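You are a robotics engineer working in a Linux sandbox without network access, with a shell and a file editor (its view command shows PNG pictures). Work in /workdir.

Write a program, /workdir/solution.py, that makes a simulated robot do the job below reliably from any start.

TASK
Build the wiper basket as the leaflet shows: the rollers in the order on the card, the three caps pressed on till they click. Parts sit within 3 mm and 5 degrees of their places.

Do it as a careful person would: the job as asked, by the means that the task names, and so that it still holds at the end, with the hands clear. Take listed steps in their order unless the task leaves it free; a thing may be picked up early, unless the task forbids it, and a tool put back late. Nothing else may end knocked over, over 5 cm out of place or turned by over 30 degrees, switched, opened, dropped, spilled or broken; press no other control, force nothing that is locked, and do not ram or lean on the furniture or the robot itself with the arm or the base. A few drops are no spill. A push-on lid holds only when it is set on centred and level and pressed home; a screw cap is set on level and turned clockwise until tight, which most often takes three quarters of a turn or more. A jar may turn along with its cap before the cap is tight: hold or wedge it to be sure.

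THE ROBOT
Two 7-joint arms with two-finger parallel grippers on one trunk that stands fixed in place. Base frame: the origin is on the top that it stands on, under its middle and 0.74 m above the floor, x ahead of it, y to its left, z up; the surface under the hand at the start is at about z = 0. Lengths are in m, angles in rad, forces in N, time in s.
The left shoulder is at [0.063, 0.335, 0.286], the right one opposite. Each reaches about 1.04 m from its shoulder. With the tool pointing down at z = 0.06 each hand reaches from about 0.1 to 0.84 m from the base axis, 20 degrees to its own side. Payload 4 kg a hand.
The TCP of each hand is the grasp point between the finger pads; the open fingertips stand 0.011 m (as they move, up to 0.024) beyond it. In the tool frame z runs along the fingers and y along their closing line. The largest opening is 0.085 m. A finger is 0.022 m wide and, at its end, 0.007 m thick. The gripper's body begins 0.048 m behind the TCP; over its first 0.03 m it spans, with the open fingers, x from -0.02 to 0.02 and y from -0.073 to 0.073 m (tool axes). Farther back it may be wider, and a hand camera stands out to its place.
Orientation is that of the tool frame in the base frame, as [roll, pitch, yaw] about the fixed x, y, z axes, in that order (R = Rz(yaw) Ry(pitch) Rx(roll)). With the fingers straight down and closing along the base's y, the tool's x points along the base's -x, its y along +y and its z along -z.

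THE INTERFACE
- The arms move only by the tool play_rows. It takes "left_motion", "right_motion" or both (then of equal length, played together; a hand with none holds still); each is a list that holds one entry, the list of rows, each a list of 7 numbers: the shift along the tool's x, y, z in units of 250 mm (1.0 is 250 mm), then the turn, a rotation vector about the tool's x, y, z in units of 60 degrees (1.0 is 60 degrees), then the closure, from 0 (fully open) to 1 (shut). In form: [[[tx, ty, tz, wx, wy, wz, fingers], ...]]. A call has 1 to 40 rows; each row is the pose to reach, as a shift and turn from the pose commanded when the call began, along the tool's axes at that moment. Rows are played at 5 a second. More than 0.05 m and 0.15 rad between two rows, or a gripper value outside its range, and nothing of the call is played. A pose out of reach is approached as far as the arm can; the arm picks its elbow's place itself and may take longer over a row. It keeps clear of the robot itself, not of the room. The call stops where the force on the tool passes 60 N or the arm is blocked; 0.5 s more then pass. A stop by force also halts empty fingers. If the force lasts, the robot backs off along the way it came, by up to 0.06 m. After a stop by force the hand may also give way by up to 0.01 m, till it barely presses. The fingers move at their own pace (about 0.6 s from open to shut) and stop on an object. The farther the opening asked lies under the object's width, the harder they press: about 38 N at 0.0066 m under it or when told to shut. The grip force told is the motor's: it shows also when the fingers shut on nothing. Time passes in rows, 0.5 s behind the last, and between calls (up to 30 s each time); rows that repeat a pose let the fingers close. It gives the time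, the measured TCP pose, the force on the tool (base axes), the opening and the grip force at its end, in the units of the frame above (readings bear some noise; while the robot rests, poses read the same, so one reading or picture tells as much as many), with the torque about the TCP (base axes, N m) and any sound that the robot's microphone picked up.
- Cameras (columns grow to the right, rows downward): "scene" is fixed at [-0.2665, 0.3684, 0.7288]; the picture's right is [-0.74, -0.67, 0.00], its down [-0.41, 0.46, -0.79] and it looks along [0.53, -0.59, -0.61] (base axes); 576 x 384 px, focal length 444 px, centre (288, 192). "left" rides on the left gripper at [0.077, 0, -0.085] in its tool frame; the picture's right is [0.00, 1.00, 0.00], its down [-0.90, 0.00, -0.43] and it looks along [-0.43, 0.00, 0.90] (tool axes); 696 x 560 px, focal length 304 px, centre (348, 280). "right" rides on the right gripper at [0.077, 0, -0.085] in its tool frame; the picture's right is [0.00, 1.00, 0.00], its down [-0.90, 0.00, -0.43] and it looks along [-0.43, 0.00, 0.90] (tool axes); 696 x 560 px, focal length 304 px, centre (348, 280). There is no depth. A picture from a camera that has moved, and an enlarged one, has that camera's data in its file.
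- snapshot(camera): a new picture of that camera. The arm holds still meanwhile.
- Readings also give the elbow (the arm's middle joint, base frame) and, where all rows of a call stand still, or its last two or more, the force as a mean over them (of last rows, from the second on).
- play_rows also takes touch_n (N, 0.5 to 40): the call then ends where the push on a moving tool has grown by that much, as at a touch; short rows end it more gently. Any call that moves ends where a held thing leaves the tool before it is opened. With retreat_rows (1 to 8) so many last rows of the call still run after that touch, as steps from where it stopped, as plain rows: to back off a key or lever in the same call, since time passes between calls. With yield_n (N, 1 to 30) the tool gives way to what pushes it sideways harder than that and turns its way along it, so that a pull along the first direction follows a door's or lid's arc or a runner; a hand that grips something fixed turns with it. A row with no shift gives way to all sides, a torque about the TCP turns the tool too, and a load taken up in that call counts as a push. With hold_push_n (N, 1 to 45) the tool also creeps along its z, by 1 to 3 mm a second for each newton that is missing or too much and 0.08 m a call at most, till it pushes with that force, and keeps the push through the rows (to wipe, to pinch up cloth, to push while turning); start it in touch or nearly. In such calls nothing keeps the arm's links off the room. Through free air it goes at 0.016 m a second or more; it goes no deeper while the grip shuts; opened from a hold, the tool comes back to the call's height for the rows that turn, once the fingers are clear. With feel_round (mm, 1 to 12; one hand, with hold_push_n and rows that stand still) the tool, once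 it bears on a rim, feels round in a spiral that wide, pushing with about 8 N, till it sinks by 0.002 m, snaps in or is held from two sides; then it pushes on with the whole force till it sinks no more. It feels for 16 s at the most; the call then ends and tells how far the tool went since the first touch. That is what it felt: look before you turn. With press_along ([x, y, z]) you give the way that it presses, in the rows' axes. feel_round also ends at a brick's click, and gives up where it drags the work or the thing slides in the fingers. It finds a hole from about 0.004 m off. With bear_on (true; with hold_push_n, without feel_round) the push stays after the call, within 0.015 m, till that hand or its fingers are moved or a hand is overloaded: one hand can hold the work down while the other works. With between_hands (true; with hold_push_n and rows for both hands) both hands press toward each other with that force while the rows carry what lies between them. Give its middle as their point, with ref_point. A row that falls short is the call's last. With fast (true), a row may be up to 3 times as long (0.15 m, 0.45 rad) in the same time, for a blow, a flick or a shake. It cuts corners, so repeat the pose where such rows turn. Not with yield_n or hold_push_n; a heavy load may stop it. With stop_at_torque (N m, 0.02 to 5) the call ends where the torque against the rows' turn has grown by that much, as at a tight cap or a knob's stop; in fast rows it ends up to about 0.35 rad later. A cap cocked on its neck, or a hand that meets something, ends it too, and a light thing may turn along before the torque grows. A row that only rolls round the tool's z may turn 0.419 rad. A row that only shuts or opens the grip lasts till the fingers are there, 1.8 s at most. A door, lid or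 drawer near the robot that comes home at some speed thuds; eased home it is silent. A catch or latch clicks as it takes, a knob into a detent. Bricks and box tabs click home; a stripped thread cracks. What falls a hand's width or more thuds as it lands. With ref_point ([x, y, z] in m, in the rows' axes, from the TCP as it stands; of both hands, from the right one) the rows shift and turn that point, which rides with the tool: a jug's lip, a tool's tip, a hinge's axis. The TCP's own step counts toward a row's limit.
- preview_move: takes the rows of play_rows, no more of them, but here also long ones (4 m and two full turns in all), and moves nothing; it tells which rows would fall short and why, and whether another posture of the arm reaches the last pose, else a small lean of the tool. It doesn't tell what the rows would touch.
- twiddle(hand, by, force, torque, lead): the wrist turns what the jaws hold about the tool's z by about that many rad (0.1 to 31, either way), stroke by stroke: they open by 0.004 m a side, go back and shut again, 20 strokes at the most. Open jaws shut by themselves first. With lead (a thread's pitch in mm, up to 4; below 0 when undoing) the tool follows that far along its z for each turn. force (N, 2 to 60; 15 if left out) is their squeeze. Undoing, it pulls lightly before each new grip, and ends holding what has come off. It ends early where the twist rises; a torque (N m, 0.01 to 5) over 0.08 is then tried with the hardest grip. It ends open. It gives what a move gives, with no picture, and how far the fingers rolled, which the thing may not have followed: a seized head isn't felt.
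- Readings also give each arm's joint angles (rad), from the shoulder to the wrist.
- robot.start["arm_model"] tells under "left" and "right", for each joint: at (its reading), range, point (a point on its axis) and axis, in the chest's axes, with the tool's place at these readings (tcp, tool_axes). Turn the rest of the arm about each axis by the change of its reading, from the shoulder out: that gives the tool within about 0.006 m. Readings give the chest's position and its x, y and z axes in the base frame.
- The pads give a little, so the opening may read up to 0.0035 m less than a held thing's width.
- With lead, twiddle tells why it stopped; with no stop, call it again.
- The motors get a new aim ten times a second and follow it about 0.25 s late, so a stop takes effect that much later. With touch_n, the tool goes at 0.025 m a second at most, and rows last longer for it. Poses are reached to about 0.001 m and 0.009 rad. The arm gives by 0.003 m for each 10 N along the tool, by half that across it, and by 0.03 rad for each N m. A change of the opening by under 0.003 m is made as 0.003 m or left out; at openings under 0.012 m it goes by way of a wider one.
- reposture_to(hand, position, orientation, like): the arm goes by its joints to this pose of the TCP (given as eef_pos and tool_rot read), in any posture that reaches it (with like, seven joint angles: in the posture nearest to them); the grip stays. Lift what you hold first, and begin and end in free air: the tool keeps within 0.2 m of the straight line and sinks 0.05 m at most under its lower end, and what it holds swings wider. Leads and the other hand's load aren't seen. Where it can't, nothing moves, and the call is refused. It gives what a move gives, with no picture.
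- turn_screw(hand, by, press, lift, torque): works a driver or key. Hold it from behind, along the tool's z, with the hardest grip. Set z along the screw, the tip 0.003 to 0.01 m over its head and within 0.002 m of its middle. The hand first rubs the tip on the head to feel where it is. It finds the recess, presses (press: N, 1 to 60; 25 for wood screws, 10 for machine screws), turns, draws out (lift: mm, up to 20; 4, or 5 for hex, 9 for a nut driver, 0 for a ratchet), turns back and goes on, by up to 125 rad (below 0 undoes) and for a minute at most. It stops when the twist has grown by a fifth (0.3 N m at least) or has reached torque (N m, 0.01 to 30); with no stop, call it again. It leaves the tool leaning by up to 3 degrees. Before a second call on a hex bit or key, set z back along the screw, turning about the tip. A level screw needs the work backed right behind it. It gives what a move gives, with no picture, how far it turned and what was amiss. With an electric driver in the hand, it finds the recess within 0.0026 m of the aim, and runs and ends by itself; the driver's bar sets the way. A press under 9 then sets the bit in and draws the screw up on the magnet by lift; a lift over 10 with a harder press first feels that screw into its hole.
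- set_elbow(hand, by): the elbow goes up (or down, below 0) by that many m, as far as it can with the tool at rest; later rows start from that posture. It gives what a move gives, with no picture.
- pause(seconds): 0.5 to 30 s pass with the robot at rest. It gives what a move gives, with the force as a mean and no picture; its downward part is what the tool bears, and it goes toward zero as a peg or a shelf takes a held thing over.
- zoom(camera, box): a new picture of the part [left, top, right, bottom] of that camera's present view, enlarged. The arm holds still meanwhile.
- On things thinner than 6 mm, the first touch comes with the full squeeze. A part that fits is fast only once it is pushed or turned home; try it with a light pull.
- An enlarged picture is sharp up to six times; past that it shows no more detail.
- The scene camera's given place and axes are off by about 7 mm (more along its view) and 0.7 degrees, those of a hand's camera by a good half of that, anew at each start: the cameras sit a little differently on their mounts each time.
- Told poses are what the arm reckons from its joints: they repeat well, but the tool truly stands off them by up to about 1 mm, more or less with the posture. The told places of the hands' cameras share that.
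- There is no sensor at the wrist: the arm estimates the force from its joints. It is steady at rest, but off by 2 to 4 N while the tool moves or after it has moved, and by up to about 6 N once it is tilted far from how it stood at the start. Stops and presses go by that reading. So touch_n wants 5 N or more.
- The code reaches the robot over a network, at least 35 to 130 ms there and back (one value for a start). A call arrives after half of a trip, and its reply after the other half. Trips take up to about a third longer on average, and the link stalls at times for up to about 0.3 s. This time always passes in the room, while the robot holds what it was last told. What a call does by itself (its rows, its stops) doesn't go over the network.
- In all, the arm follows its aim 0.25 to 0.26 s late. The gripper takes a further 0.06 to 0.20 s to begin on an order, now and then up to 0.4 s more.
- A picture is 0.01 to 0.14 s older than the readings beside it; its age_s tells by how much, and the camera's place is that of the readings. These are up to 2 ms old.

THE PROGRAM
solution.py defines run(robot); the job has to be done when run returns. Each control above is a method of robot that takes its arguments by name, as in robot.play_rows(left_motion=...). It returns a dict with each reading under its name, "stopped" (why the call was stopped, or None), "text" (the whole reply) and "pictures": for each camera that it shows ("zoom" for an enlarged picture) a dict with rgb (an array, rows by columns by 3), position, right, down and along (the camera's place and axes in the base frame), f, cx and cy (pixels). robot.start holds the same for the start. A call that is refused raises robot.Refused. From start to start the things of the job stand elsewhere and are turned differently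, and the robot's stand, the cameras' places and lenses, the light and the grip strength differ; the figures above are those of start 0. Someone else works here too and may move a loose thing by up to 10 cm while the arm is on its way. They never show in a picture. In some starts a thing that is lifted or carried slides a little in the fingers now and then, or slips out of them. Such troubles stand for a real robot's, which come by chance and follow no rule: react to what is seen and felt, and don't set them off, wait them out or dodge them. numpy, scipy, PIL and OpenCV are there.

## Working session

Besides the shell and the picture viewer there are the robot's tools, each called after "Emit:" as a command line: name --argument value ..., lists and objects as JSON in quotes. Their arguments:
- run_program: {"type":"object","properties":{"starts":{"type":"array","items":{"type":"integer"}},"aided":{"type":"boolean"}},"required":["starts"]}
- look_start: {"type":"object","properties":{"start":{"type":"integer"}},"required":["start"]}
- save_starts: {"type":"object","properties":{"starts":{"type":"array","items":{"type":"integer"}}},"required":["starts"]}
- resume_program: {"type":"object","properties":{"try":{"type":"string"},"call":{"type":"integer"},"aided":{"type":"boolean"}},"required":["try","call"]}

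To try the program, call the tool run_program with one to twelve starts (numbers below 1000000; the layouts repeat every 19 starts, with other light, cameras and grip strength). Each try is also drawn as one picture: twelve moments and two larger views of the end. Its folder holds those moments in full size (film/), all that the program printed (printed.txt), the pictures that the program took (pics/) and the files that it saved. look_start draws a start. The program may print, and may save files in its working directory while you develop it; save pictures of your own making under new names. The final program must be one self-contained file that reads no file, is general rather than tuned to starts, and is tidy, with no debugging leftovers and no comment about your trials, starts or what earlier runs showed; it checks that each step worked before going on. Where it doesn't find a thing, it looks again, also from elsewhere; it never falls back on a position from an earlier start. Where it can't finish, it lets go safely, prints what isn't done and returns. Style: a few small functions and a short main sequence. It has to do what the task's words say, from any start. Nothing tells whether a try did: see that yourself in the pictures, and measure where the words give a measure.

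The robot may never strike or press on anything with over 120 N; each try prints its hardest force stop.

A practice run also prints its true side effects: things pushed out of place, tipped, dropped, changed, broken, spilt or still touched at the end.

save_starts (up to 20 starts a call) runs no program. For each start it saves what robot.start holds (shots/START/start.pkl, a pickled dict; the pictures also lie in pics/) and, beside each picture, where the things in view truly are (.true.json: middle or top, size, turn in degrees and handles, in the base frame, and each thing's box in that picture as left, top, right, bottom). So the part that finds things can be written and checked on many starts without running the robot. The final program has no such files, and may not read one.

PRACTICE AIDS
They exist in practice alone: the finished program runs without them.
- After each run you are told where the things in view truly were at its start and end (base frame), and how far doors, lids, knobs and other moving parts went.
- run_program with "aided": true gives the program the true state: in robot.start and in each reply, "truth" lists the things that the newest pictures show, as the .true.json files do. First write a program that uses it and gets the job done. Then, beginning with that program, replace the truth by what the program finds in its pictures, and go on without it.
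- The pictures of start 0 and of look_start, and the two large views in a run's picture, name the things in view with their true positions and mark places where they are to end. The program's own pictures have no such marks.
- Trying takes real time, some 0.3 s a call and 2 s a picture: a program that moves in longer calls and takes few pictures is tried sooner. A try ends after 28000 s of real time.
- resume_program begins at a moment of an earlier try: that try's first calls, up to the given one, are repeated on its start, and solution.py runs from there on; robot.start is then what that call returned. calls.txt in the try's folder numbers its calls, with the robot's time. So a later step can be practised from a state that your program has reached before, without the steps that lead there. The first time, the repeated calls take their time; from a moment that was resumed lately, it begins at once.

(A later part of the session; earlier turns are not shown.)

Emit:
run_program --starts '[38,39,40,41,42,43,44,45,46,47,48,49]'

```text
start 38: the program ran to its end; ended at 543 s after 326 calls; force stops 0; side effects: none; picture: runs/008_start38/film.png
truly, at the start (base frame, m): short black roller middle [0.177, -0.286, 0.014], turned -90.0 degrees; long white roller middle [0.236, 0.189, 0.024], turned -121.0 degrees; long white roller middle [0.203, 0.143, 0.024], turned -121.0 degrees; short black roller middle [0.173, -0.342, 0.014], turned -90.0 degrees; long white roller middle [0.177, 0.091, 0.024], turned -121.0 degrees; short black roller middle [0.177, -0.401, 0.014], turned -90.0 degrees; long white roller middle [0.281, 0.16, 0.024], turned -121.0 degrees; short black roller middle [0.231, -0.287, 0.014], turned -90.0 degrees; short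 black roller middle [0.235, -0.346, 0.014], turned -90.0 degrees; long white roller middle [0.254, 0.108, 0.024], turned -121.0 degrees; long white roller middle [0.223, 0.062, 0.024], turned -121.0 degrees; short black roller middle [0.232, -0.401, 0.014], turned -90.0 degrees; middle ring middle [0.41, 0.065, 0.015], turned -90.0 degrees; drive spider middle [0.406, -0.201, 0.014], turned 1.0 degrees; blue retaining cap middle [0.186, -0.21, 0.009], turned -67.0 degrees; blue retaining cap middle [0.401, -0.501, 0.009], turned 0.0 degrees
truly, at the end (base frame, m): long white roller middle [0.355, -0.12, 0.106], turned 135.0 degrees; long white roller middle [0.203, 0.143, 0.024], turned -121.0 degrees; short black roller middle [0.288, -0.159, 0.096], turned -76.0 degrees; long white roller middle [0.288, -0.081, 0.06], turned -150.0 degrees; short black roller middle [0.355, -0.12, 0.136], turned -45.0 degrees; long white roller middle [0.288, -0.082, 0.106], turned -166.0 degrees; short black roller middle [0.288, -0.081, 0.03], turned -33.0 degrees; short black roller middle [0.288, -0.159, 0.07], turned -151.0 degrees; long white roller middle [0.288, -0.159, 0.04], turned 29.0 degrees; long white roller middle [0.356, -0.12, 0.04], turned 164.0 degrees; short black roller middle [0.287, -0.081, 0.136], turned -30.0 degrees; middle ring middle [0.31, -0.12, 0.083], turned 150.0 degrees; drive spider middle [0.406, -0.201, 0.014], turned 1.0 degrees; blue retaining cap middle [0.186, -0.21, 0.009], turned -67.0 degrees; blue retaining cap middle [0.401, -0.501, 0.009], turned 0.0 degrees; blue retaining cap middle [0.279, -0.491, 0.009], turned -104.0 degrees
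EXC Trouble('the white roller could not be put in place')
troubles 7 real 1498 in calls 1414 pics 78

start 39: the program ran to its end; ended at 589 s after 369 calls; force stops 0; side effects: none; picture: runs/008_start39/film.png
truly, at the start (base frame, m): short black roller middle [0.181, -0.26, 0.014], turned -80.0 degrees; long white roller middle [0.176, 0.236, 0.024], turned -72.0 degrees; long white roller middle [0.189, 0.182, 0.024], turned -72.0 degrees; short black roller middle [0.187, -0.316, 0.014], turned -80.0 degrees; long white roller middle [0.211, 0.127, 0.024], turned -72.0 degrees; short black roller middle [0.201, -0.373, 0.014], turned -80.0 degrees; long white roller middle [0.228, 0.252, 0.024], turned -72.0 degrees; short black roller middle [0.234, -0.252, 0.014], turned -80.0 degrees; short black roller middle [0.248, -0.309, 0.014], turned -80.0 degrees; long white roller middle [0.249, 0.197, 0.024], turned -72.0 degrees; long white roller middle [0.263, 0.143, 0.024], turned -72.0 degrees; short black roller middle [0.255, -0.364, 0.014], turned -80.0 degrees; middle ring middle [0.398, 0.172, 0.015], turned -86.0 degrees; drive spider middle [0.406, -0.258, 0.014], turned -84.0 degrees; blue retaining cap middle [0.151, -0.124, 0.009], turned 89.0 degrees; blue retaining cap middle [0.422, -0.14, 0.009], turned 74.0 degrees
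truly, at the end (base frame, m): short black roller middle [0.356, -0.07, 0.07], turned -95.0 degrees; long white roller middle [0.355, -0.07, 0.106], turned -87.0 degrees; long white roller middle [0.288, -0.11, 0.126], turned -117.0 degrees; short black roller middle [0.288, -0.108, 0.096], turned -80.0 degrees; long white roller middle [0.288, -0.109, 0.04], turned -72.0 degrees; short black roller middle [0.355, -0.07, 0.136], turned -49.0 degrees; long white roller middle [0.288, -0.031, 0.106], turned -132.0 degrees; short black roller middle [0.288, -0.031, 0.03], turned 13.0 degrees; short black roller middle [0.287, -0.109, 0.07], turned -153.0 degrees; long white roller middle [0.287, -0.031, 0.06], turned 63.0 degrees; long white roller middle [0.356, -0.07, 0.04], turned -100.0 degrees; short black roller middle [0.287, -0.031, 0.136], turned -35.0 degrees; middle ring middle [0.31, -0.07, 0.083], turned 150.0 degrees; drive spider middle [0.321, -0.07, 0.16], turned -90.0 degrees; blue retaining cap middle [0.151, -0.124, 0.009], turned 89.0 degrees; blue retaining cap middle [0.355, -0.07, 0.162], turned 102.0 degrees
EXC Trouble('the right arm fell short')
troubles 2 real 1698 in calls 1639 pics 76

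start 40: the program ran to its end; ended at 517 s after 317 calls; force stops 0; side effects: none; picture: runs/008_start40/film.png
truly, at the start (base frame, m): short black roller middle [0.17, 0.239, 0.014], turned -95.0 degrees; long white roller middle [0.18, 0.651, 0.024], turned -83.0 degrees; long white roller middle [0.183, 0.595, 0.024], turned -83.0 degrees; short black roller middle [0.161, 0.183, 0.014], turned -95.0 degrees; long white roller middle [0.194, 0.537, 0.024], turned -83.0 degrees; short black roller middle [0.16, 0.124, 0.014], turned -95.0 degrees; long white roller middle [0.234, 0.657, 0.024], turned -83.0 degrees; short black roller middle [0.224, 0.232, 0.014], turned -95.0 degrees; short black roller middle [0.222, 0.174, 0.014], turned -95.0 degrees; long white roller middle [0.244, 0.599, 0.024], turned -83.0 degrees; long white roller middle [0.248, 0.543, 0.024], turned -83.0 degrees; short black roller middle [0.214, 0.118, 0.014], turned -95.0 degrees; middle ring middle [0.372, 0.585, 0.015], turned -81.0 degrees; drive spider middle [0.39, 0.152, 0.014], turned -77.0 degrees; blue retaining cap middle [0.335, 0.037, 0.009], turned 24.0 degrees; blue retaining cap middle [0.284, -0.025, 0.009], turned -110.0 degrees
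truly, at the end (base frame, m): short black roller middle [0.356, 0.38, 0.07], turned -79.0 degrees; long white roller middle [0.18, 0.651, 0.024], turned -83.0 degrees; long white roller middle [0.355, 0.379, 0.106], turned -128.0 degrees; short black roller middle [0.287, 0.34, 0.096], turned -49.0 degrees; long white roller middle [0.287, 0.341, 0.04], turned 112.0 degrees; short black roller middle [0.355, 0.379, 0.136], turned -78.0 degrees; long white roller middle [0.288, 0.419, 0.106], turned -112.0 degrees; short black roller middle [0.287, 0.419, 0.03], turned -45.0 degrees; short black roller middle [0.288, 0.34, 0.07], turned -66.0 degrees; long white roller middle [0.287, 0.419, 0.06], turned -23.0 degrees; long white roller middle [0.355, 0.379, 0.04], turned -98.0 degrees; short black roller middle [0.288, 0.418, 0.136], turned -63.0 degrees; middle ring middle [0.31, 0.38, 0.083], turned 150.0 degrees; drive spider middle [0.39, 0.152, 0.014], turned -77.0 degrees; blue retaining cap middle [0.335, 0.037, 0.009], turned 24.0 degrees; blue retaining cap middle [0.284, -0.025, 0.009], turned -110.0 degrees
EXC Trouble('the white roller could not be put in place')
troubles 12 real 1438 in calls 1367 pics 75

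start 41: the program ran to its end; ended at 565 s after 343 calls; force stops 0; side effects: none; picture: runs/008_start41/film.png
truly, at the start (base frame, m): short black roller middle [0.237, -0.305, 0.014], turned -90.0 degrees; long white roller middle [0.154, 0.162, 0.024], turned -85.0 degrees; long white roller middle [0.155, 0.106, 0.024], turned -85.0 degrees; short black roller middle [0.233, -0.361, 0.014], turned -90.0 degrees; long white roller middle [0.164, 0.048, 0.024], turned -85.0 degrees; short black roller middle [0.237, -0.42, 0.014], turned -90.0 degrees; long white roller middle [0.208, 0.165, 0.024], turned -85.0 degrees; short black roller middle [0.291, -0.306, 0.014], turned -90.0 degrees; short black roller middle [0.294, -0.365, 0.014], turned -90.0 degrees; long white roller middle [0.217, 0.107, 0.024], turned -85.0 degrees; long white roller middle [0.218, 0.051, 0.024], turned -85.0 degrees; short black roller middle [0.291, -0.421, 0.014], turned -90.0 degrees; middle ring middle [0.381, 0.062, 0.015], turned -59.0 degrees; drive spider middle [0.411, -0.293, 0.014], turned -82.0 degrees; blue retaining cap middle [0.166, -0.135, 0.009], turned -79.0 degrees; blue retaining cap middle [0.44, -0.205, 0.009], turned 59.0 degrees
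truly, at the end (base frame, m): short black roller middle [0.356, -0.12, 0.07], turned -60.0 degrees; long white roller middle [0.288, -0.16, 0.126], turned -130.0 degrees; long white roller middle [0.355, -0.12, 0.106], turned -160.0 degrees; short black roller middle [0.288, -0.159, 0.096], turned -59.0 degrees; short black roller middle [0.356, -0.12, 0.136], turned -60.0 degrees; long white roller middle [0.288, -0.082, 0.106], turned -130.0 degrees; short black roller middle [0.288, -0.081, 0.03], turned -58.0 degrees; short black roller middle [0.287, -0.16, 0.07], turned -150.0 degrees; long white roller middle [0.287, -0.081, 0.06], turned 46.0 degrees; long white roller middle [0.356, -0.12, 0.04], turned -115.0 degrees; short black roller middle [0.287, -0.082, 0.136], turned -30.0 degrees; middle ring middle [0.31, -0.12, 0.083], turned 150.0 degrees; drive spider middle [0.322, -0.12, 0.16], turned -90.0 degrees; blue retaining cap middle [0.287, -0.081, 0.162], turned -51.0 degrees; blue retaining cap middle [0.44, -0.205, 0.009], turned 59.0 degrees; blue retaining cap middle [0.364, -0.516, 0.009], turned -156.0 degrees
EXC Trouble('the right arm fell short')
troubles 2 real 1672 in calls 1608 pics 74

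start 42: the program ran to its end; ended at 519 s after 313 calls; force stops 0; side effects: none; picture: runs/008_start42/film.png
truly, at the start (base frame, m): short black roller middle [0.229, -0.292, 0.014], turned -91.0 degrees; long white roller middle [0.179, 0.149, 0.024], turned -85.0 degrees; long white roller middle [0.179, 0.093, 0.024], turned -85.0 degrees; short black roller middle [0.224, -0.348, 0.014], turned -91.0 degrees; long white roller middle [0.188, 0.034, 0.024], turned -85.0 degrees; short black roller middle [0.227, -0.407, 0.014], turned -91.0 degrees; long white roller middle [0.233, 0.152, 0.024], turned -85.0 degrees; short black roller middle [0.283, -0.295, 0.014], turned -91.0 degrees; short black roller middle [0.286, -0.353, 0.014], turned -91.0 degrees; long white roller middle [0.241, 0.094, 0.024], turned -85.0 degrees; long white roller middle [0.243, 0.038, 0.024], turned -85.0 degrees; short black roller middle [0.281, -0.409, 0.014], turned -91.0 degrees; middle ring middle [0.383, 0.096, 0.015], turned -94.0 degrees; drive spider middle [0.395, -0.294, 0.014], turned -84.0 degrees; blue retaining cap middle [0.356, -0.523, 0.009], turned -32.0 degrees; blue retaining cap middle [0.521, -0.514, 0.009], turned -106.0 degrees
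truly, at the end (base frame, m): short black roller middle [0.355, -0.121, 0.07], turned -46.0 degrees; long white roller middle [0.355, -0.12, 0.106], turned -176.0 degrees; long white roller middle [0.179, 0.093, 0.024], turned -85.0 degrees; short black roller middle [0.288, -0.159, 0.096], turned -78.0 degrees; long white roller middle [0.287, -0.159, 0.04], turned -99.0 degrees; short black roller middle [0.356, -0.12, 0.136], turned -61.0 degrees; long white roller middle [0.287, -0.081, 0.106], turned -131.0 degrees; short black roller middle [0.287, -0.081, 0.03], turned -30.0 degrees; short black roller middle [0.287, -0.159, 0.07], turned -165.0 degrees; long white roller middle [0.287, -0.081, 0.06], turned 34.0 degrees; long white roller middle [0.355, -0.12, 0.04], turned -115.0 degrees; short black roller middle [0.287, -0.081, 0.136], turned -62.0 degrees; middle ring middle [0.31, -0.12, 0.083], turned 150.0 degrees; drive spider middle [0.395, -0.294, 0.014], turned -84.0 degrees; blue retaining cap middle [0.126, -0.37, 0.009], turned 97.0 degrees; blue retaining cap middle [0.356, -0.523, 0.009], turned -32.0 degrees
EXC Trouble('the white roller could not be put in place')
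troubles 9 real 1440 in calls 1366 pics 74

start 43: the program ran to its end; ended at 612 s after 342 calls; force stops 0; side effects: none; picture: runs/008_start43/film.png
truly, at the start (base frame, m): short black roller middle [0.168, 0.078, 0.014], turned -85.0 degrees; long white roller middle [0.277, 0.56, 0.024], turned -98.0 degrees; long white roller middle [0.265, 0.505, 0.024], turned -98.0 degrees; short black roller middle [0.168, 0.022, 0.014], turned -85.0 degrees; long white roller middle [0.261, 0.446, 0.024], turned -98.0 degrees; short black roller middle [0.177, -0.037, 0.014], turned -85.0 degrees; long white roller middle [0.33, 0.551, 0.024], turned -98.0 degrees; short black roller middle [0.222, 0.081, 0.014], turned -85.0 degrees; short black roller middle [0.23, 0.023, 0.014], turned -85.0 degrees; long white roller middle [0.326, 0.493, 0.024], turned -98.0 degrees; long white roller middle [0.315, 0.438, 0.024], turned -98.0 degrees; short black roller middle [0.232, -0.033, 0.014], turned -85.0 degrees; middle ring middle [0.45, 0.446, 0.015], turned -86.0 degrees; drive spider middle [0.385, -0.006, 0.014], turned -75.0 degrees; blue retaining cap middle [0.431, -0.108, 0.009], turned 89.0 degrees; blue retaining cap middle [0.468, -0.078, 0.009], turned -94.0 degrees
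truly, at the end (base frame, m): short black roller middle [0.338, 0.191, 0.07], turned -102.0 degrees; long white roller middle [0.277, 0.56, 0.024], turned -98.0 degrees; long white roller middle [0.405, 0.23, 0.106], turned -112.0 degrees; short black roller middle [0.338, 0.192, 0.096], turned -101.0 degrees; long white roller middle [0.337, 0.191, 0.04], turned -128.0 degrees; short black roller middle [0.406, 0.23, 0.136], turned -86.0 degrees; long white roller middle [0.337, 0.269, 0.106], turned -98.0 degrees; short black roller middle [0.337, 0.269, 0.03], turned -66.0 degrees; long white roller middle [0.337, 0.269, 0.06], turned 12.0 degrees; long white roller middle [0.406, 0.23, 0.04], turned -127.0 degrees; short black roller middle [0.338, 0.269, 0.136], turned -86.0 degrees; middle ring middle [0.36, 0.23, 0.083], turned 150.0 degrees; drive spider middle [0.385, -0.006, 0.014], turned -75.0 degrees; blue retaining cap middle [0.431, -0.108, 0.009], turned 89.0 degrees; blue retaining cap middle [0.468, -0.078, 0.009], turned -94.0 degrees; blue retaining cap middle [0.422, -0.161, 0.009], turned 67.0 degrees
EXC Trouble('the white roller could not be put in place')
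troubles 10 real 1606 in calls 1526 pics 81

start 44: the program ran to its end; ended at 670 s after 367 calls; force stops 0; side effects: none; picture: runs/008_start44/film.png
truly, at the start (base frame, m): short black roller middle [0.117, 0.151, 0.014], turned -50.0 degrees; long white roller middle [0.235, 0.5, 0.024], turned -93.0 degrees; long white roller middle [0.229, 0.444, 0.024], turned -93.0 degrees; short black roller middle [0.149, 0.105, 0.014], turned -50.0 degrees; long white roller middle [0.23, 0.385, 0.024], turned -93.0 degrees; short black roller middle [0.19, 0.063, 0.014], turned -50.0 degrees; long white roller middle [0.289, 0.496, 0.024], turned -93.0 degrees; short black roller middle [0.159, 0.185, 0.014], turned -50.0 degrees; short black roller middle [0.199, 0.142, 0.014], turned -50.0 degrees; long white roller middle [0.29, 0.437, 0.024], turned -93.0 degrees; long white roller middle [0.284, 0.382, 0.024], turned -93.0 degrees; short black roller middle [0.233, 0.097, 0.014], turned -50.0 degrees; middle ring middle [0.417, 0.43, 0.015], turned -104.0 degrees; drive spider middle [0.369, -0.006, 0.014], turned -77.0 degrees; blue retaining cap middle [0.455, 0.244, 0.009], turned -109.0 degrees; blue retaining cap middle [0.275, -0.191, 0.009], turned -143.0 degrees
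truly, at the end (base frame, m): short black roller middle [0.405, 0.23, 0.136], turned 62.0 degrees; long white roller middle [0.235, 0.5, 0.024], turned -93.0 degrees; long white roller middle [0.337, 0.269, 0.106], turned -93.0 degrees; short black roller middle [0.338, 0.269, 0.136], turned -80.0 degrees; long white roller middle [0.338, 0.191, 0.04], turned -152.0 degrees; short black roller middle [0.338, 0.191, 0.096], turned -69.0 degrees; long white roller middle [0.405, 0.229, 0.106], turned -93.0 degrees; short black roller middle [0.405, 0.229, 0.07], turned 41.0 degrees; short black roller middle [0.337, 0.19, 0.07], turned -54.0 degrees; long white roller middle [0.338, 0.268, 0.06], turned -33.0 degrees; long white roller middle [0.405, 0.229, 0.04], turned -139.0 degrees; short black roller middle [0.338, 0.269, 0.03], turned 5.0 degrees; middle ring middle [0.361, 0.23, 0.083], turned 150.0 degrees; drive spider middle [0.369, -0.006, 0.014], turned -77.0 degrees; blue retaining cap middle [0.455, 0.244, 0.009], turned -109.0 degrees; roller tray middle [0.26, 0.441, 0.006], turned -93.0 degrees
EXC Trouble('the white roller could not be put in place')
troubles 10 real 1756 in calls 1675 pics 85

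start 45: the program ran to its end; ended at 771 s after 447 calls; force stops 0; side effects: none; picture: runs/008_start45/film.png
truly, at the start (base frame, m): short black roller middle [0.231, -0.287, 0.014], turned -90.0 degrees; long white roller middle [0.226, 0.17, 0.024], turned -119.0 degrees; long white roller middle [0.196, 0.123, 0.024], turned -119.0 degrees; short black roller middle [0.227, -0.343, 0.014], turned -90.0 degrees; long white roller middle [0.171, 0.07, 0.024], turned -119.0 degrees; short black roller middle [0.231, -0.402, 0.014], turned -90.0 degrees; long white roller middle [0.273, 0.143, 0.024], turned -119.0 degrees; short black roller middle [0.285, -0.288, 0.014], turned -90.0 degrees; short black roller middle [0.289, -0.347, 0.014], turned -90.0 degrees; long white roller middle [0.248, 0.09, 0.024], turned -119.0 degrees; long white roller middle [0.218, 0.043, 0.024], turned -119.0 degrees; short black roller middle [0.285, -0.403, 0.014], turned -90.0 degrees; middle ring middle [0.405, 0.097, 0.015], turned -92.0 degrees; drive spider middle [0.399, -0.273, 0.014], turned -83.0 degrees; blue retaining cap middle [0.192, -0.13, 0.009], turned -120.0 degrees; blue retaining cap middle [0.323, -0.569, 0.009], turned -44.0 degrees
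truly, at the end (base frame, m): short black roller middle [0.356, -0.12, 0.07], turned -44.0 degrees; long white roller middle [0.287, -0.081, 0.06], turned -165.0 degrees; long white roller middle [0.288, -0.159, 0.126], turned -164.0 degrees; short black roller middle [0.288, -0.159, 0.096], turned -76.0 degrees; long white roller middle [0.287, -0.081, 0.106], turned -134.0 degrees; short black roller middle [0.356, -0.12, 0.136], turned -45.0 degrees; long white roller middle [0.355, -0.12, 0.106], turned -149.0 degrees; short black roller middle [0.288, -0.08, 0.03], turned -13.0 degrees; short black roller middle [0.287, -0.16, 0.07], turned -163.0 degrees; long white roller middle [0.288, -0.159, 0.04], turned 47.0 degrees; long white roller middle [0.356, -0.12, 0.04], turned 166.0 degrees; short black roller middle [0.288, -0.08, 0.136], turned -51.0 degrees; middle ring middle [0.31, -0.12, 0.083], turned 150.0 degrees; drive spider middle [0.321, -0.12, 0.16], turned -90.0 degrees; blue retaining cap middle [0.287, -0.081, 0.162], turned -104.0 degrees; blue retaining cap middle [0.355, -0.12, 0.162], turned -43.0 degrees
EXC Trouble('the right arm fell short')
troubles 7 real 2021 in calls 1913 pics 104

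start 46: the program ran to its end; ended at 418 s after 237 calls; force stops 0; side effects: none; picture: runs/008_start46/film.png
truly, at the start (base frame, m): short black roller middle [0.236, 0.28, 0.014], turned -92.0 degrees; long white roller middle [0.143, 0.75, 0.024], turned -69.0 degrees; long white roller middle [0.159, 0.696, 0.024], turned -69.0 degrees; short black roller middle [0.23, 0.224, 0.014], turned -92.0 degrees; long white roller middle [0.184, 0.643, 0.024], turned -69.0 degrees; short black roller middle [0.232, 0.165, 0.014], turned -92.0 degrees; long white roller middle [0.194, 0.768, 0.024], turned -69.0 degrees; short black roller middle [0.29, 0.277, 0.014], turned -92.0 degrees; short black roller middle [0.291, 0.218, 0.014], turned -92.0 degrees; long white roller middle [0.218, 0.715, 0.024], turned -69.0 degrees; long white roller middle [0.236, 0.662, 0.024], turned -69.0 degrees; short black roller middle [0.287, 0.162, 0.014], turned -92.0 degrees; middle ring middle [0.393, 0.701, 0.015], turned -96.0 degrees; drive spider middle [0.409, 0.313, 0.014], turned -87.0 degrees; blue retaining cap middle [0.385, 0.078, 0.009], turned -139.0 degrees; blue retaining cap middle [0.072, 0.174, 0.009], turned 139.0 degrees
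truly, at the end (base frame, m): short black roller middle [0.356, 0.48, 0.07], turned -80.0 degrees; long white roller middle [0.143, 0.75, 0.024], turned -69.0 degrees; long white roller middle [0.159, 0.696, 0.024], turned -69.0 degrees; short black roller middle [0.23, 0.224, 0.014], turned -92.0 degrees; long white roller middle [0.287, 0.441, 0.04], turned 81.0 degrees; short black roller middle [0.232, 0.165, 0.014], turned -92.0 degrees; long white roller middle [0.288, 0.518, 0.106], turned -129.0 degrees; short black roller middle [0.287, 0.519, 0.03], turned -67.0 degrees; short black roller middle [0.288, 0.441, 0.07], turned -137.0 degrees; long white roller middle [0.287, 0.519, 0.06], turned 17.0 degrees; long white roller middle [0.355, 0.48, 0.04], turned -96.0 degrees; short black roller middle [0.287, 0.162, 0.014], turned -92.0 degrees; middle ring middle [0.31, 0.48, 0.083], turned 150.0 degrees; drive spider middle [0.409, 0.313, 0.014], turned -87.0 degrees; blue retaining cap middle [0.385, 0.078, 0.009], turned -139.0 degrees; blue retaining cap middle [0.072, 0.174, 0.009], turned 139.0 degrees
EXC Trouble('the white roller could not be put in place')
troubles 9 real 1042 in calls 984 pics 56

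start 47: the program ran to its end; ended at 556 s after 310 calls; force stops 0; side effects: none; picture: runs/008_start47/film.png
truly, at the start (base frame, m): short black roller middle [0.25, -0.19, 0.014], turned -116.0 degrees; long white roller middle [0.198, 0.135, 0.024], turned -111.0 degrees; long white roller middle [0.173, 0.084, 0.024], turned -111.0 degrees; short black roller middle [0.222, -0.239, 0.014], turned -116.0 degrees; long white roller middle [0.156, 0.028, 0.024], turned -111.0 degrees; short black roller middle [0.2, -0.293, 0.014], turned -116.0 degrees; long white roller middle [0.248, 0.114, 0.024], turned -111.0 degrees; short black roller middle [0.298, -0.215, 0.014], turned -116.0 degrees; short black roller middle [0.276, -0.269, 0.014], turned -116.0 degrees; long white roller middle [0.23, 0.058, 0.024], turned -111.0 degrees; long white roller middle [0.206, 0.007, 0.024], turned -111.0 degrees; short black roller middle [0.249, -0.318, 0.014], turned -116.0 degrees; middle ring middle [0.429, 0.133, 0.015], turned -54.0 degrees; drive spider middle [0.424, -0.246, 0.014], turned 78.0 degrees; blue retaining cap middle [0.314, -0.486, 0.009], turned -140.0 degrees; blue retaining cap middle [0.427, -0.437, 0.009], turned 140.0 degrees
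truly, at the end (base frame, m): short black roller middle [0.338, -0.031, 0.03], turned -109.0 degrees; long white roller middle [0.405, -0.07, 0.106], turned 156.0 degrees; long white roller middle [0.173, 0.084, 0.024], turned -111.0 degrees; short black roller middle [0.337, -0.109, 0.07], turned 108.0 degrees; long white roller middle [0.338, -0.031, 0.106], turned 54.0 degrees; short black roller middle [0.338, -0.031, 0.136], turned -131.0 degrees; long white roller middle [0.338, -0.032, 0.06], turned 11.0 degrees; short black roller middle [0.406, -0.07, 0.136], turned -160.0 degrees; short black roller middle [0.406, -0.07, 0.07], turned -130.0 degrees; long white roller middle [0.338, -0.109, 0.04], turned 54.0 degrees; long white roller middle [0.406, -0.07, 0.04], turned -176.0 degrees; short black roller middle [0.337, -0.109, 0.096], turned -132.0 degrees; middle ring middle [0.36, -0.07, 0.083], turned -90.0 degrees; drive spider middle [0.424, -0.246, 0.014], turned 78.0 degrees; blue retaining cap middle [0.314, -0.486, 0.009], turned -140.0 degrees; blue retaining cap middle [0.427, -0.437, 0.009], turned 140.0 degrees
EXC Trouble('the white roller could not be put in place')
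troubles 8 real 1490 in calls 1422 pics 73

start 48: the program ran to its end; ended at 387 s after 220 calls; force stops 0; side effects: none; picture: runs/008_start48/film.png
truly, at the start (base frame, m): short black roller middle [0.219, 0.268, 0.014], turned -92.0 degrees; long white roller middle [0.133, 0.756, 0.024], turned -66.0 degrees; long white roller middle [0.152, 0.703, 0.024], turned -66.0 degrees; short black roller middle [0.213, 0.212, 0.014], turned -92.0 degrees; long white roller middle [0.179, 0.651, 0.024], turned -66.0 degrees; short black roller middle [0.215, 0.153, 0.014], turned -92.0 degrees; long white roller middle [0.183, 0.777, 0.024], turned -66.0 degrees; short black roller middle [0.273, 0.265, 0.014], turned -92.0 degrees; short black roller middle [0.275, 0.206, 0.014], turned -92.0 degrees; long white roller middle [0.21, 0.725, 0.024], turned -66.0 degrees; long white roller middle [0.229, 0.673, 0.024], turned -66.0 degrees; short black roller middle [0.27, 0.15, 0.014], turned -92.0 degrees; middle ring middle [0.389, 0.646, 0.015], turned -99.0 degrees; drive spider middle [0.127, 0.45, 0.014], turned 83.0 degrees; blue retaining cap middle [0.454, 0.094, 0.009], turned 81.0 degrees; blue retaining cap middle [0.347, 0.334, 0.009], turned 24.0 degrees
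truly, at the end (base frame, m): short black roller middle [0.355, 0.48, 0.07], turned -64.0 degrees; long white roller middle [0.133, 0.756, 0.024], turned -66.0 degrees; long white roller middle [0.152, 0.703, 0.024], turned -66.0 degrees; short black roller middle [0.213, 0.212, 0.014], turned -92.0 degrees; long white roller middle [0.288, 0.441, 0.04], turned -82.0 degrees; short black roller middle [0.215, 0.153, 0.014], turned -92.0 degrees; long white roller middle [0.288, 0.519, 0.106], turned -141.0 degrees; short black roller middle [0.288, 0.519, 0.03], turned -44.0 degrees; short black roller middle [0.288, 0.441, 0.07], turned -137.0 degrees; long white roller middle [0.287, 0.519, 0.06], turned 22.0 degrees; long white roller middle [0.355, 0.48, 0.04], turned -96.0 degrees; short black roller middle [0.27, 0.15, 0.014], turned -92.0 degrees; middle ring middle [0.31, 0.48, 0.083], turned 150.0 degrees; drive spider middle [0.127, 0.45, 0.014], turned 83.0 degrees; blue retaining cap middle [0.454, 0.094, 0.009], turned 81.0 degrees; blue retaining cap middle [0.056, 0.258, 0.009], turned -49.0 degrees
EXC Trouble('the white roller could not be put in place')
troubles 7 real 962 in calls 905 pics 52

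start 49: the program ran to its end; ended at 564 s after 293 calls; force stops 0; side effects: none; picture: runs/008_start49/film.png
truly, at the start (base frame, m): short black roller middle [0.239, 0.308, 0.014], turned -92.0 degrees; long white roller middle [0.188, 0.739, 0.024], turned -76.0 degrees; long white roller middle [0.197, 0.683, 0.024], turned -76.0 degrees; short black roller middle [0.232, 0.252, 0.014], turned -92.0 degrees; long white roller middle [0.215, 0.627, 0.024], turned -76.0 degrees; short black roller middle [0.234, 0.193, 0.014], turned -92.0 degrees; long white roller middle [0.24, 0.75, 0.024], turned -76.0 degrees; short black roller middle [0.293, 0.304, 0.014], turned -92.0 degrees; short black roller middle [0.294, 0.245, 0.014], turned -92.0 degrees; long white roller middle [0.258, 0.694, 0.024], turned -76.0 degrees; long white roller middle [0.268, 0.639, 0.024], turned -76.0 degrees; short black roller middle [0.288, 0.19, 0.014], turned -92.0 degrees; middle ring middle [0.402, 0.66, 0.015], turned -95.0 degrees; drive spider middle [0.407, 0.284, 0.014], turned -81.0 degrees; blue retaining cap middle [0.069, 0.409, 0.009], turned -34.0 degrees; blue retaining cap middle [0.064, 0.25, 0.009], turned -85.0 degrees
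truly, at the end (base frame, m): long white roller middle [0.188, 0.739, 0.024], turned -76.0 degrees; long white roller middle [0.287, 0.519, 0.106], turned -92.0 degrees; short black roller middle [0.232, 0.252, 0.014], turned -92.0 degrees; long white roller middle [0.288, 0.442, 0.04], turned -91.0 degrees; short black roller middle [0.234, 0.193, 0.014], turned -92.0 degrees; long white roller middle [0.288, 0.519, 0.06], turned -134.0 degrees; short black roller middle [0.287, 0.519, 0.03], turned -46.0 degrees; short black roller middle [0.288, 0.441, 0.07], turned -137.0 degrees; long white roller middle [0.229, 0.673, 0.015], turned -57.0 degrees; long white roller middle [0.356, 0.48, 0.04], turned -121.0 degrees; short black roller middle [0.288, 0.19, 0.014], turned -92.0 degrees; middle ring middle [0.31, 0.48, 0.083], turned 150.0 degrees; drive spider middle [0.407, 0.284, 0.014], turned -81.0 degrees; blue retaining cap middle [0.064, 0.25, 0.009], turned -85.0 degrees; blue retaining cap middle [0.436, 0.447, 0.009], turned 38.0 degrees; square post middle [0.32, -0.035, 0.062], turned -90.0 degrees
EXC Trouble('the white roller could not be put in place')
troubles 12 real 1348 in calls 1263 pics 73
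```

```bash
cd /workdir/dev; cat src/a_head.py src/b_parts.py
```

```text
"""Builds the wiper basket: lower rollers, middle ring, upper rollers, spider, caps.

Poses are 4 x 4 matrices in the base frame. A part's own frame lies in the middle of its foot, z up.
"""
from contextlib import suppress
from dataclasses import dataclass
from functools import cached_property
from itertools import permutations

import cv2
import numpy as np
from numpy import pi, radians
from numpy.linalg import inv, norm
from scipy.optimize import least_squares
from scipy.spatial.transform import Rotation

ROD_CIRCLE, ROD_TOP, FIRST_SEAT = 0.045, 0.1645, 0.020
THIRDS, AROUND = radians([0, 120, 240]), radians(np.arange(0, 360, 15))
LEAN = radians(40)       # at this lean of the hand its camera looks straight down on the pinch
PINCH = 0.012            # from the TCP to the spot of the pads that holds a part
FULL_OPENING = 0.0853
TRAVEL_HEIGHT = 0.26     # a held part clears the rods when the TCP is this high
CARD_LEAN = radians(30)


class Trouble(Exception):
    """A step did not work out."""


# ---------------------------------------------------------------- geometry

def pose(position=(0, 0, 0), rotvec=(0, 0, 0)):
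    """One pose or a stack of them."""
    position, turn = np.asarray(position, float), Rotation.from_rotvec(rotvec).as_matrix()
    T = np.zeros(np.broadcast_shapes(position.shape[:-1], turn.shape[:-2]) + (4, 4))
    T[..., :3, :3], T[..., :3, 3], T[..., 3, 3] = turn, position, 1
    return T


def spun(yaw, position=(0, 0, 0)):
    return pose(position, np.multiply.outer(yaw, [0, 0, 1.0]))


def raised(T, height):
    return pose([0, 0, height]) @ T


def lifted(T):
    """The pose from which a hand comes straight down to T."""
    height = np.clip(TRAVEL_HEIGHT - T[..., 2, 3], 0, 0.07)
    return pose(np.multiply.outer(height, [0, 0, 1.0])) @ T


def between(a, b, share):
    change = inv(a) @ b
    return a @ pose(share * place(change), share * rotvec_of(change))


def place(T):
    return T[..., :3, 3]


def yaw_of(T):
    return np.arctan2(T[..., 1, 0], T[..., 0, 0])


def rotvec_of(T):
    return Rotation.from_matrix(T[..., :3, :3]).as_rotvec()


def carry(T, points):
    return points @ np.swapaxes(T[..., :3, :3], -1, -2) + T[..., None, :3, 3]


def polar(radius, angle, z=0.0):
    return np.stack(np.broadcast_arrays(radius * np.cos(angle), radius * np.sin(angle), z), -1)


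def leaning(lean):
    """The tool with its pinch at the origin and its fingers leaning toward +x, camera uppermost."""
    return pose(rotvec=[0, -lean, 0]) @ pose(rotvec=[pi, 0, 0]) @ pose([0, 0, -PINCH])


def circle(radius, z, centre=(0, 0), count=32):
    """A piece of outline: pairs of points that lie close together on an edge."""
    angle = np.linspace(0, 2 * pi, count, endpoint=False) - pi / 2
    return np.stack([polar(radius, angle, z), polar(radius, angle + 0.01, z)], 1) + [*centre, 0]


def line(a, b, count=12):
    share = np.linspace(0, 1, count)[:, None, None] + [[0], [0.01]]
    return a + share * np.subtract(b, a)


def threefold(*pieces):
    return np.concatenate([carry(spun(angle), np.concatenate(pieces)) for angle in THIRDS])


def hand_blocks(opening):
    """The hand as convex blocks in the tool frame, each given by two rectangles (x0, x1, y0, y1, z)."""
    y, tip = opening / 2, 0.0245 - 1.85 * opening ** 2
    finger = [[(-.011, .011, y, y + .007, tip), (-.011, .011, y, y + .017, tip - .036)],
              [(-.015, .015, y, y + .024, tip - .036), (-.02, .02, .006, .064 + .1 * y, -.07)]]
    other = [[(x0, x1, -y0, -y1, z) for x0, x1, y0, y1, z in block] for block in finger]
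    body = [[(-.018, .018, -.03, .03, -.048), (-.038, .038, -.045, .045, -.1)],
            [(-.056, -.03, -.02, .02, -.08), (-.056, -.03, -.02, .02, -.122)],
            [(-.04, .04, -.04, .04, -.1), (-.047, .047, -.047, .047, -.35)],
            [(.064, .1, -.016, .016, -.086), (.04, .104, -.016, .016, -.122)],
            [(.04, .095, -.048, .048, -.138), (.04, .095, -.048, .048, -.165)]]
    return np.array([[[[(r[i], r[j], r[4]) for i in (0, 1)] for j in (2, 3)] for r in block]
                     for block in finger + other + body])


def hand_points(opening, spacing=0.009):
    """Points spread over the faces of the hand's blocks."""
    points = []
    for block in hand_blocks(opening):
        shares = [np.linspace(0, 1, min(12, 2 + int(norm(np.diff(block, axis=k), axis=-1).max() / spacing)))
                  for k in range(3)]
        grid = np.einsum('ai,bj,ck,ijkd->abcd', *[np.c_[1 - s, s] for s in shares], block)
        grid[1:-1, 1:-1, 1:-1] = np.nan
        points.append(grid[np.isfinite(grid[..., 0])])
    return np.concatenate(points)



# ---------------------------------------------------------------- parts

@dataclass(eq=False)
class Kind:
    """A kind of part."""
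    name: str
    height: float                 # of its round top face
    rims: tuple                   # radii of that face's edges
    rests: float = 0.0            # the height of its foot where it waits
    details: np.ndarray = None    # further edges, which tell how it is turned
    bulk: tuple = ()              # upright cylinders (radius, height) that enclose it
    width: float = 0.0            # between the fingers
    grasps: np.ndarray = None     # poses of the tool that hold it

    @cached_property
    def rounds(self):
        return np.concatenate([circle(r, self.height, count=24 + int(700 * r)) for r in self.rims])

    @cached_property
    def outline(self):
        return self.rounds if self.details is None else np.concatenate([self.rounds, self.details])


def grasps_around(height):
    return spun(AROUND, [0, 0, height]) @ leaning(LEAN)


ROD_TIPS = threefold(circle(0.0033, ROD_TOP, (ROD_CIRCLE, 0)))
PLATE = np.array([(x * 0.077, y * 0.079, 0.0135) for x, y in ((1, 1), (-1, 1), (-1, -1), (1, -1))])
BASE = Kind('base', FIRST_SEAT, (0.0357, 0.0545), details=np.concatenate([
    *map(line, PLATE, np.roll(PLATE, 1, 0), [24] * 4), ROD_TIPS,
    *(circle(0.00465, 0.016, np.sign(corner[:2]) * [0.066, 0.068], 20) for corner in PLATE),
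    threefold(circle(0.0065, 0.0135, (0.066, 0), 20), circle(0.00465, 0.028, (-0.063, 0), 20))]))
WHITE = Kind('white roller', 0.04, (0.01115, 0.00555), 0.004, None, [(0.012, 0.04)], 0.024, grasps_around(0.037))
BLACK = Kind('black roller', 0.02, (0.01115, 0.00555), 0.004, None, [(0.012, 0.02)], 0.024, grasps_around(0.0185))
CAP = Kind('cap', 0.017, (0.008,), 0.0, None, [(0.009, 0.017)], 0.018, grasps_around(0.0185))
RING = Kind('middle ring', 0.006, (0.03565, 0.05425), 0.012, threefold(circle(0.00505, 0.006, (ROD_CIRCLE, 0))),
            [(0.055, 0.006)], 0.0207,
            spun(np.repeat(THIRDS, 2)) @ spun(np.tile([pi / 2, -pi / 2], 3), [-0.0447, 0, 0.005]) @ leaning(0))
SPIDER = Kind('spider', 0.028, (0.01155, 0.0057), 0.0, threefold(
    circle(0.0052, 0.006, (ROD_CIRCLE, 0)), circle(0.0095, 0.006, (ROD_CIRCLE, 0))[:17],
    *(line((0.045, y * 0.0095, 0.006), (0.018, y * 0.0118, 0.006)) for y in (1, -1))),
    [(0.055, 0.006), (0.012, 0.028)], 0.024, grasps_around(0.025))

COLUMNS = np.array([0.0595, 0, -0.0595])
SHEET = pose([0, 0, 0.028], [0, CARD_LEAN - pi / 2, 0])    # the card's face: x up from its middle dot, y to the left
CARD = carry(SHEET, np.concatenate([piece for y in COLUMNS for piece in (
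    circle(0.014, 0, (0, y)), *(line((0.03, y + side, 0), (0.2, y + side, 0)) for side in (0.0187, -0.0187)))]))


@dataclass(eq=False)
class Part:
    kind: Kind
    pose: np.ndarray
    match: float = 0.0

    def gap(self, T):
        return norm((place(self.pose) - place(T))[:2])

    def posts(self):
        return [(*place(self.pose)[:2], radius, self.pose[2, 3] + height) for radius, height in self.kind.bulk]
```

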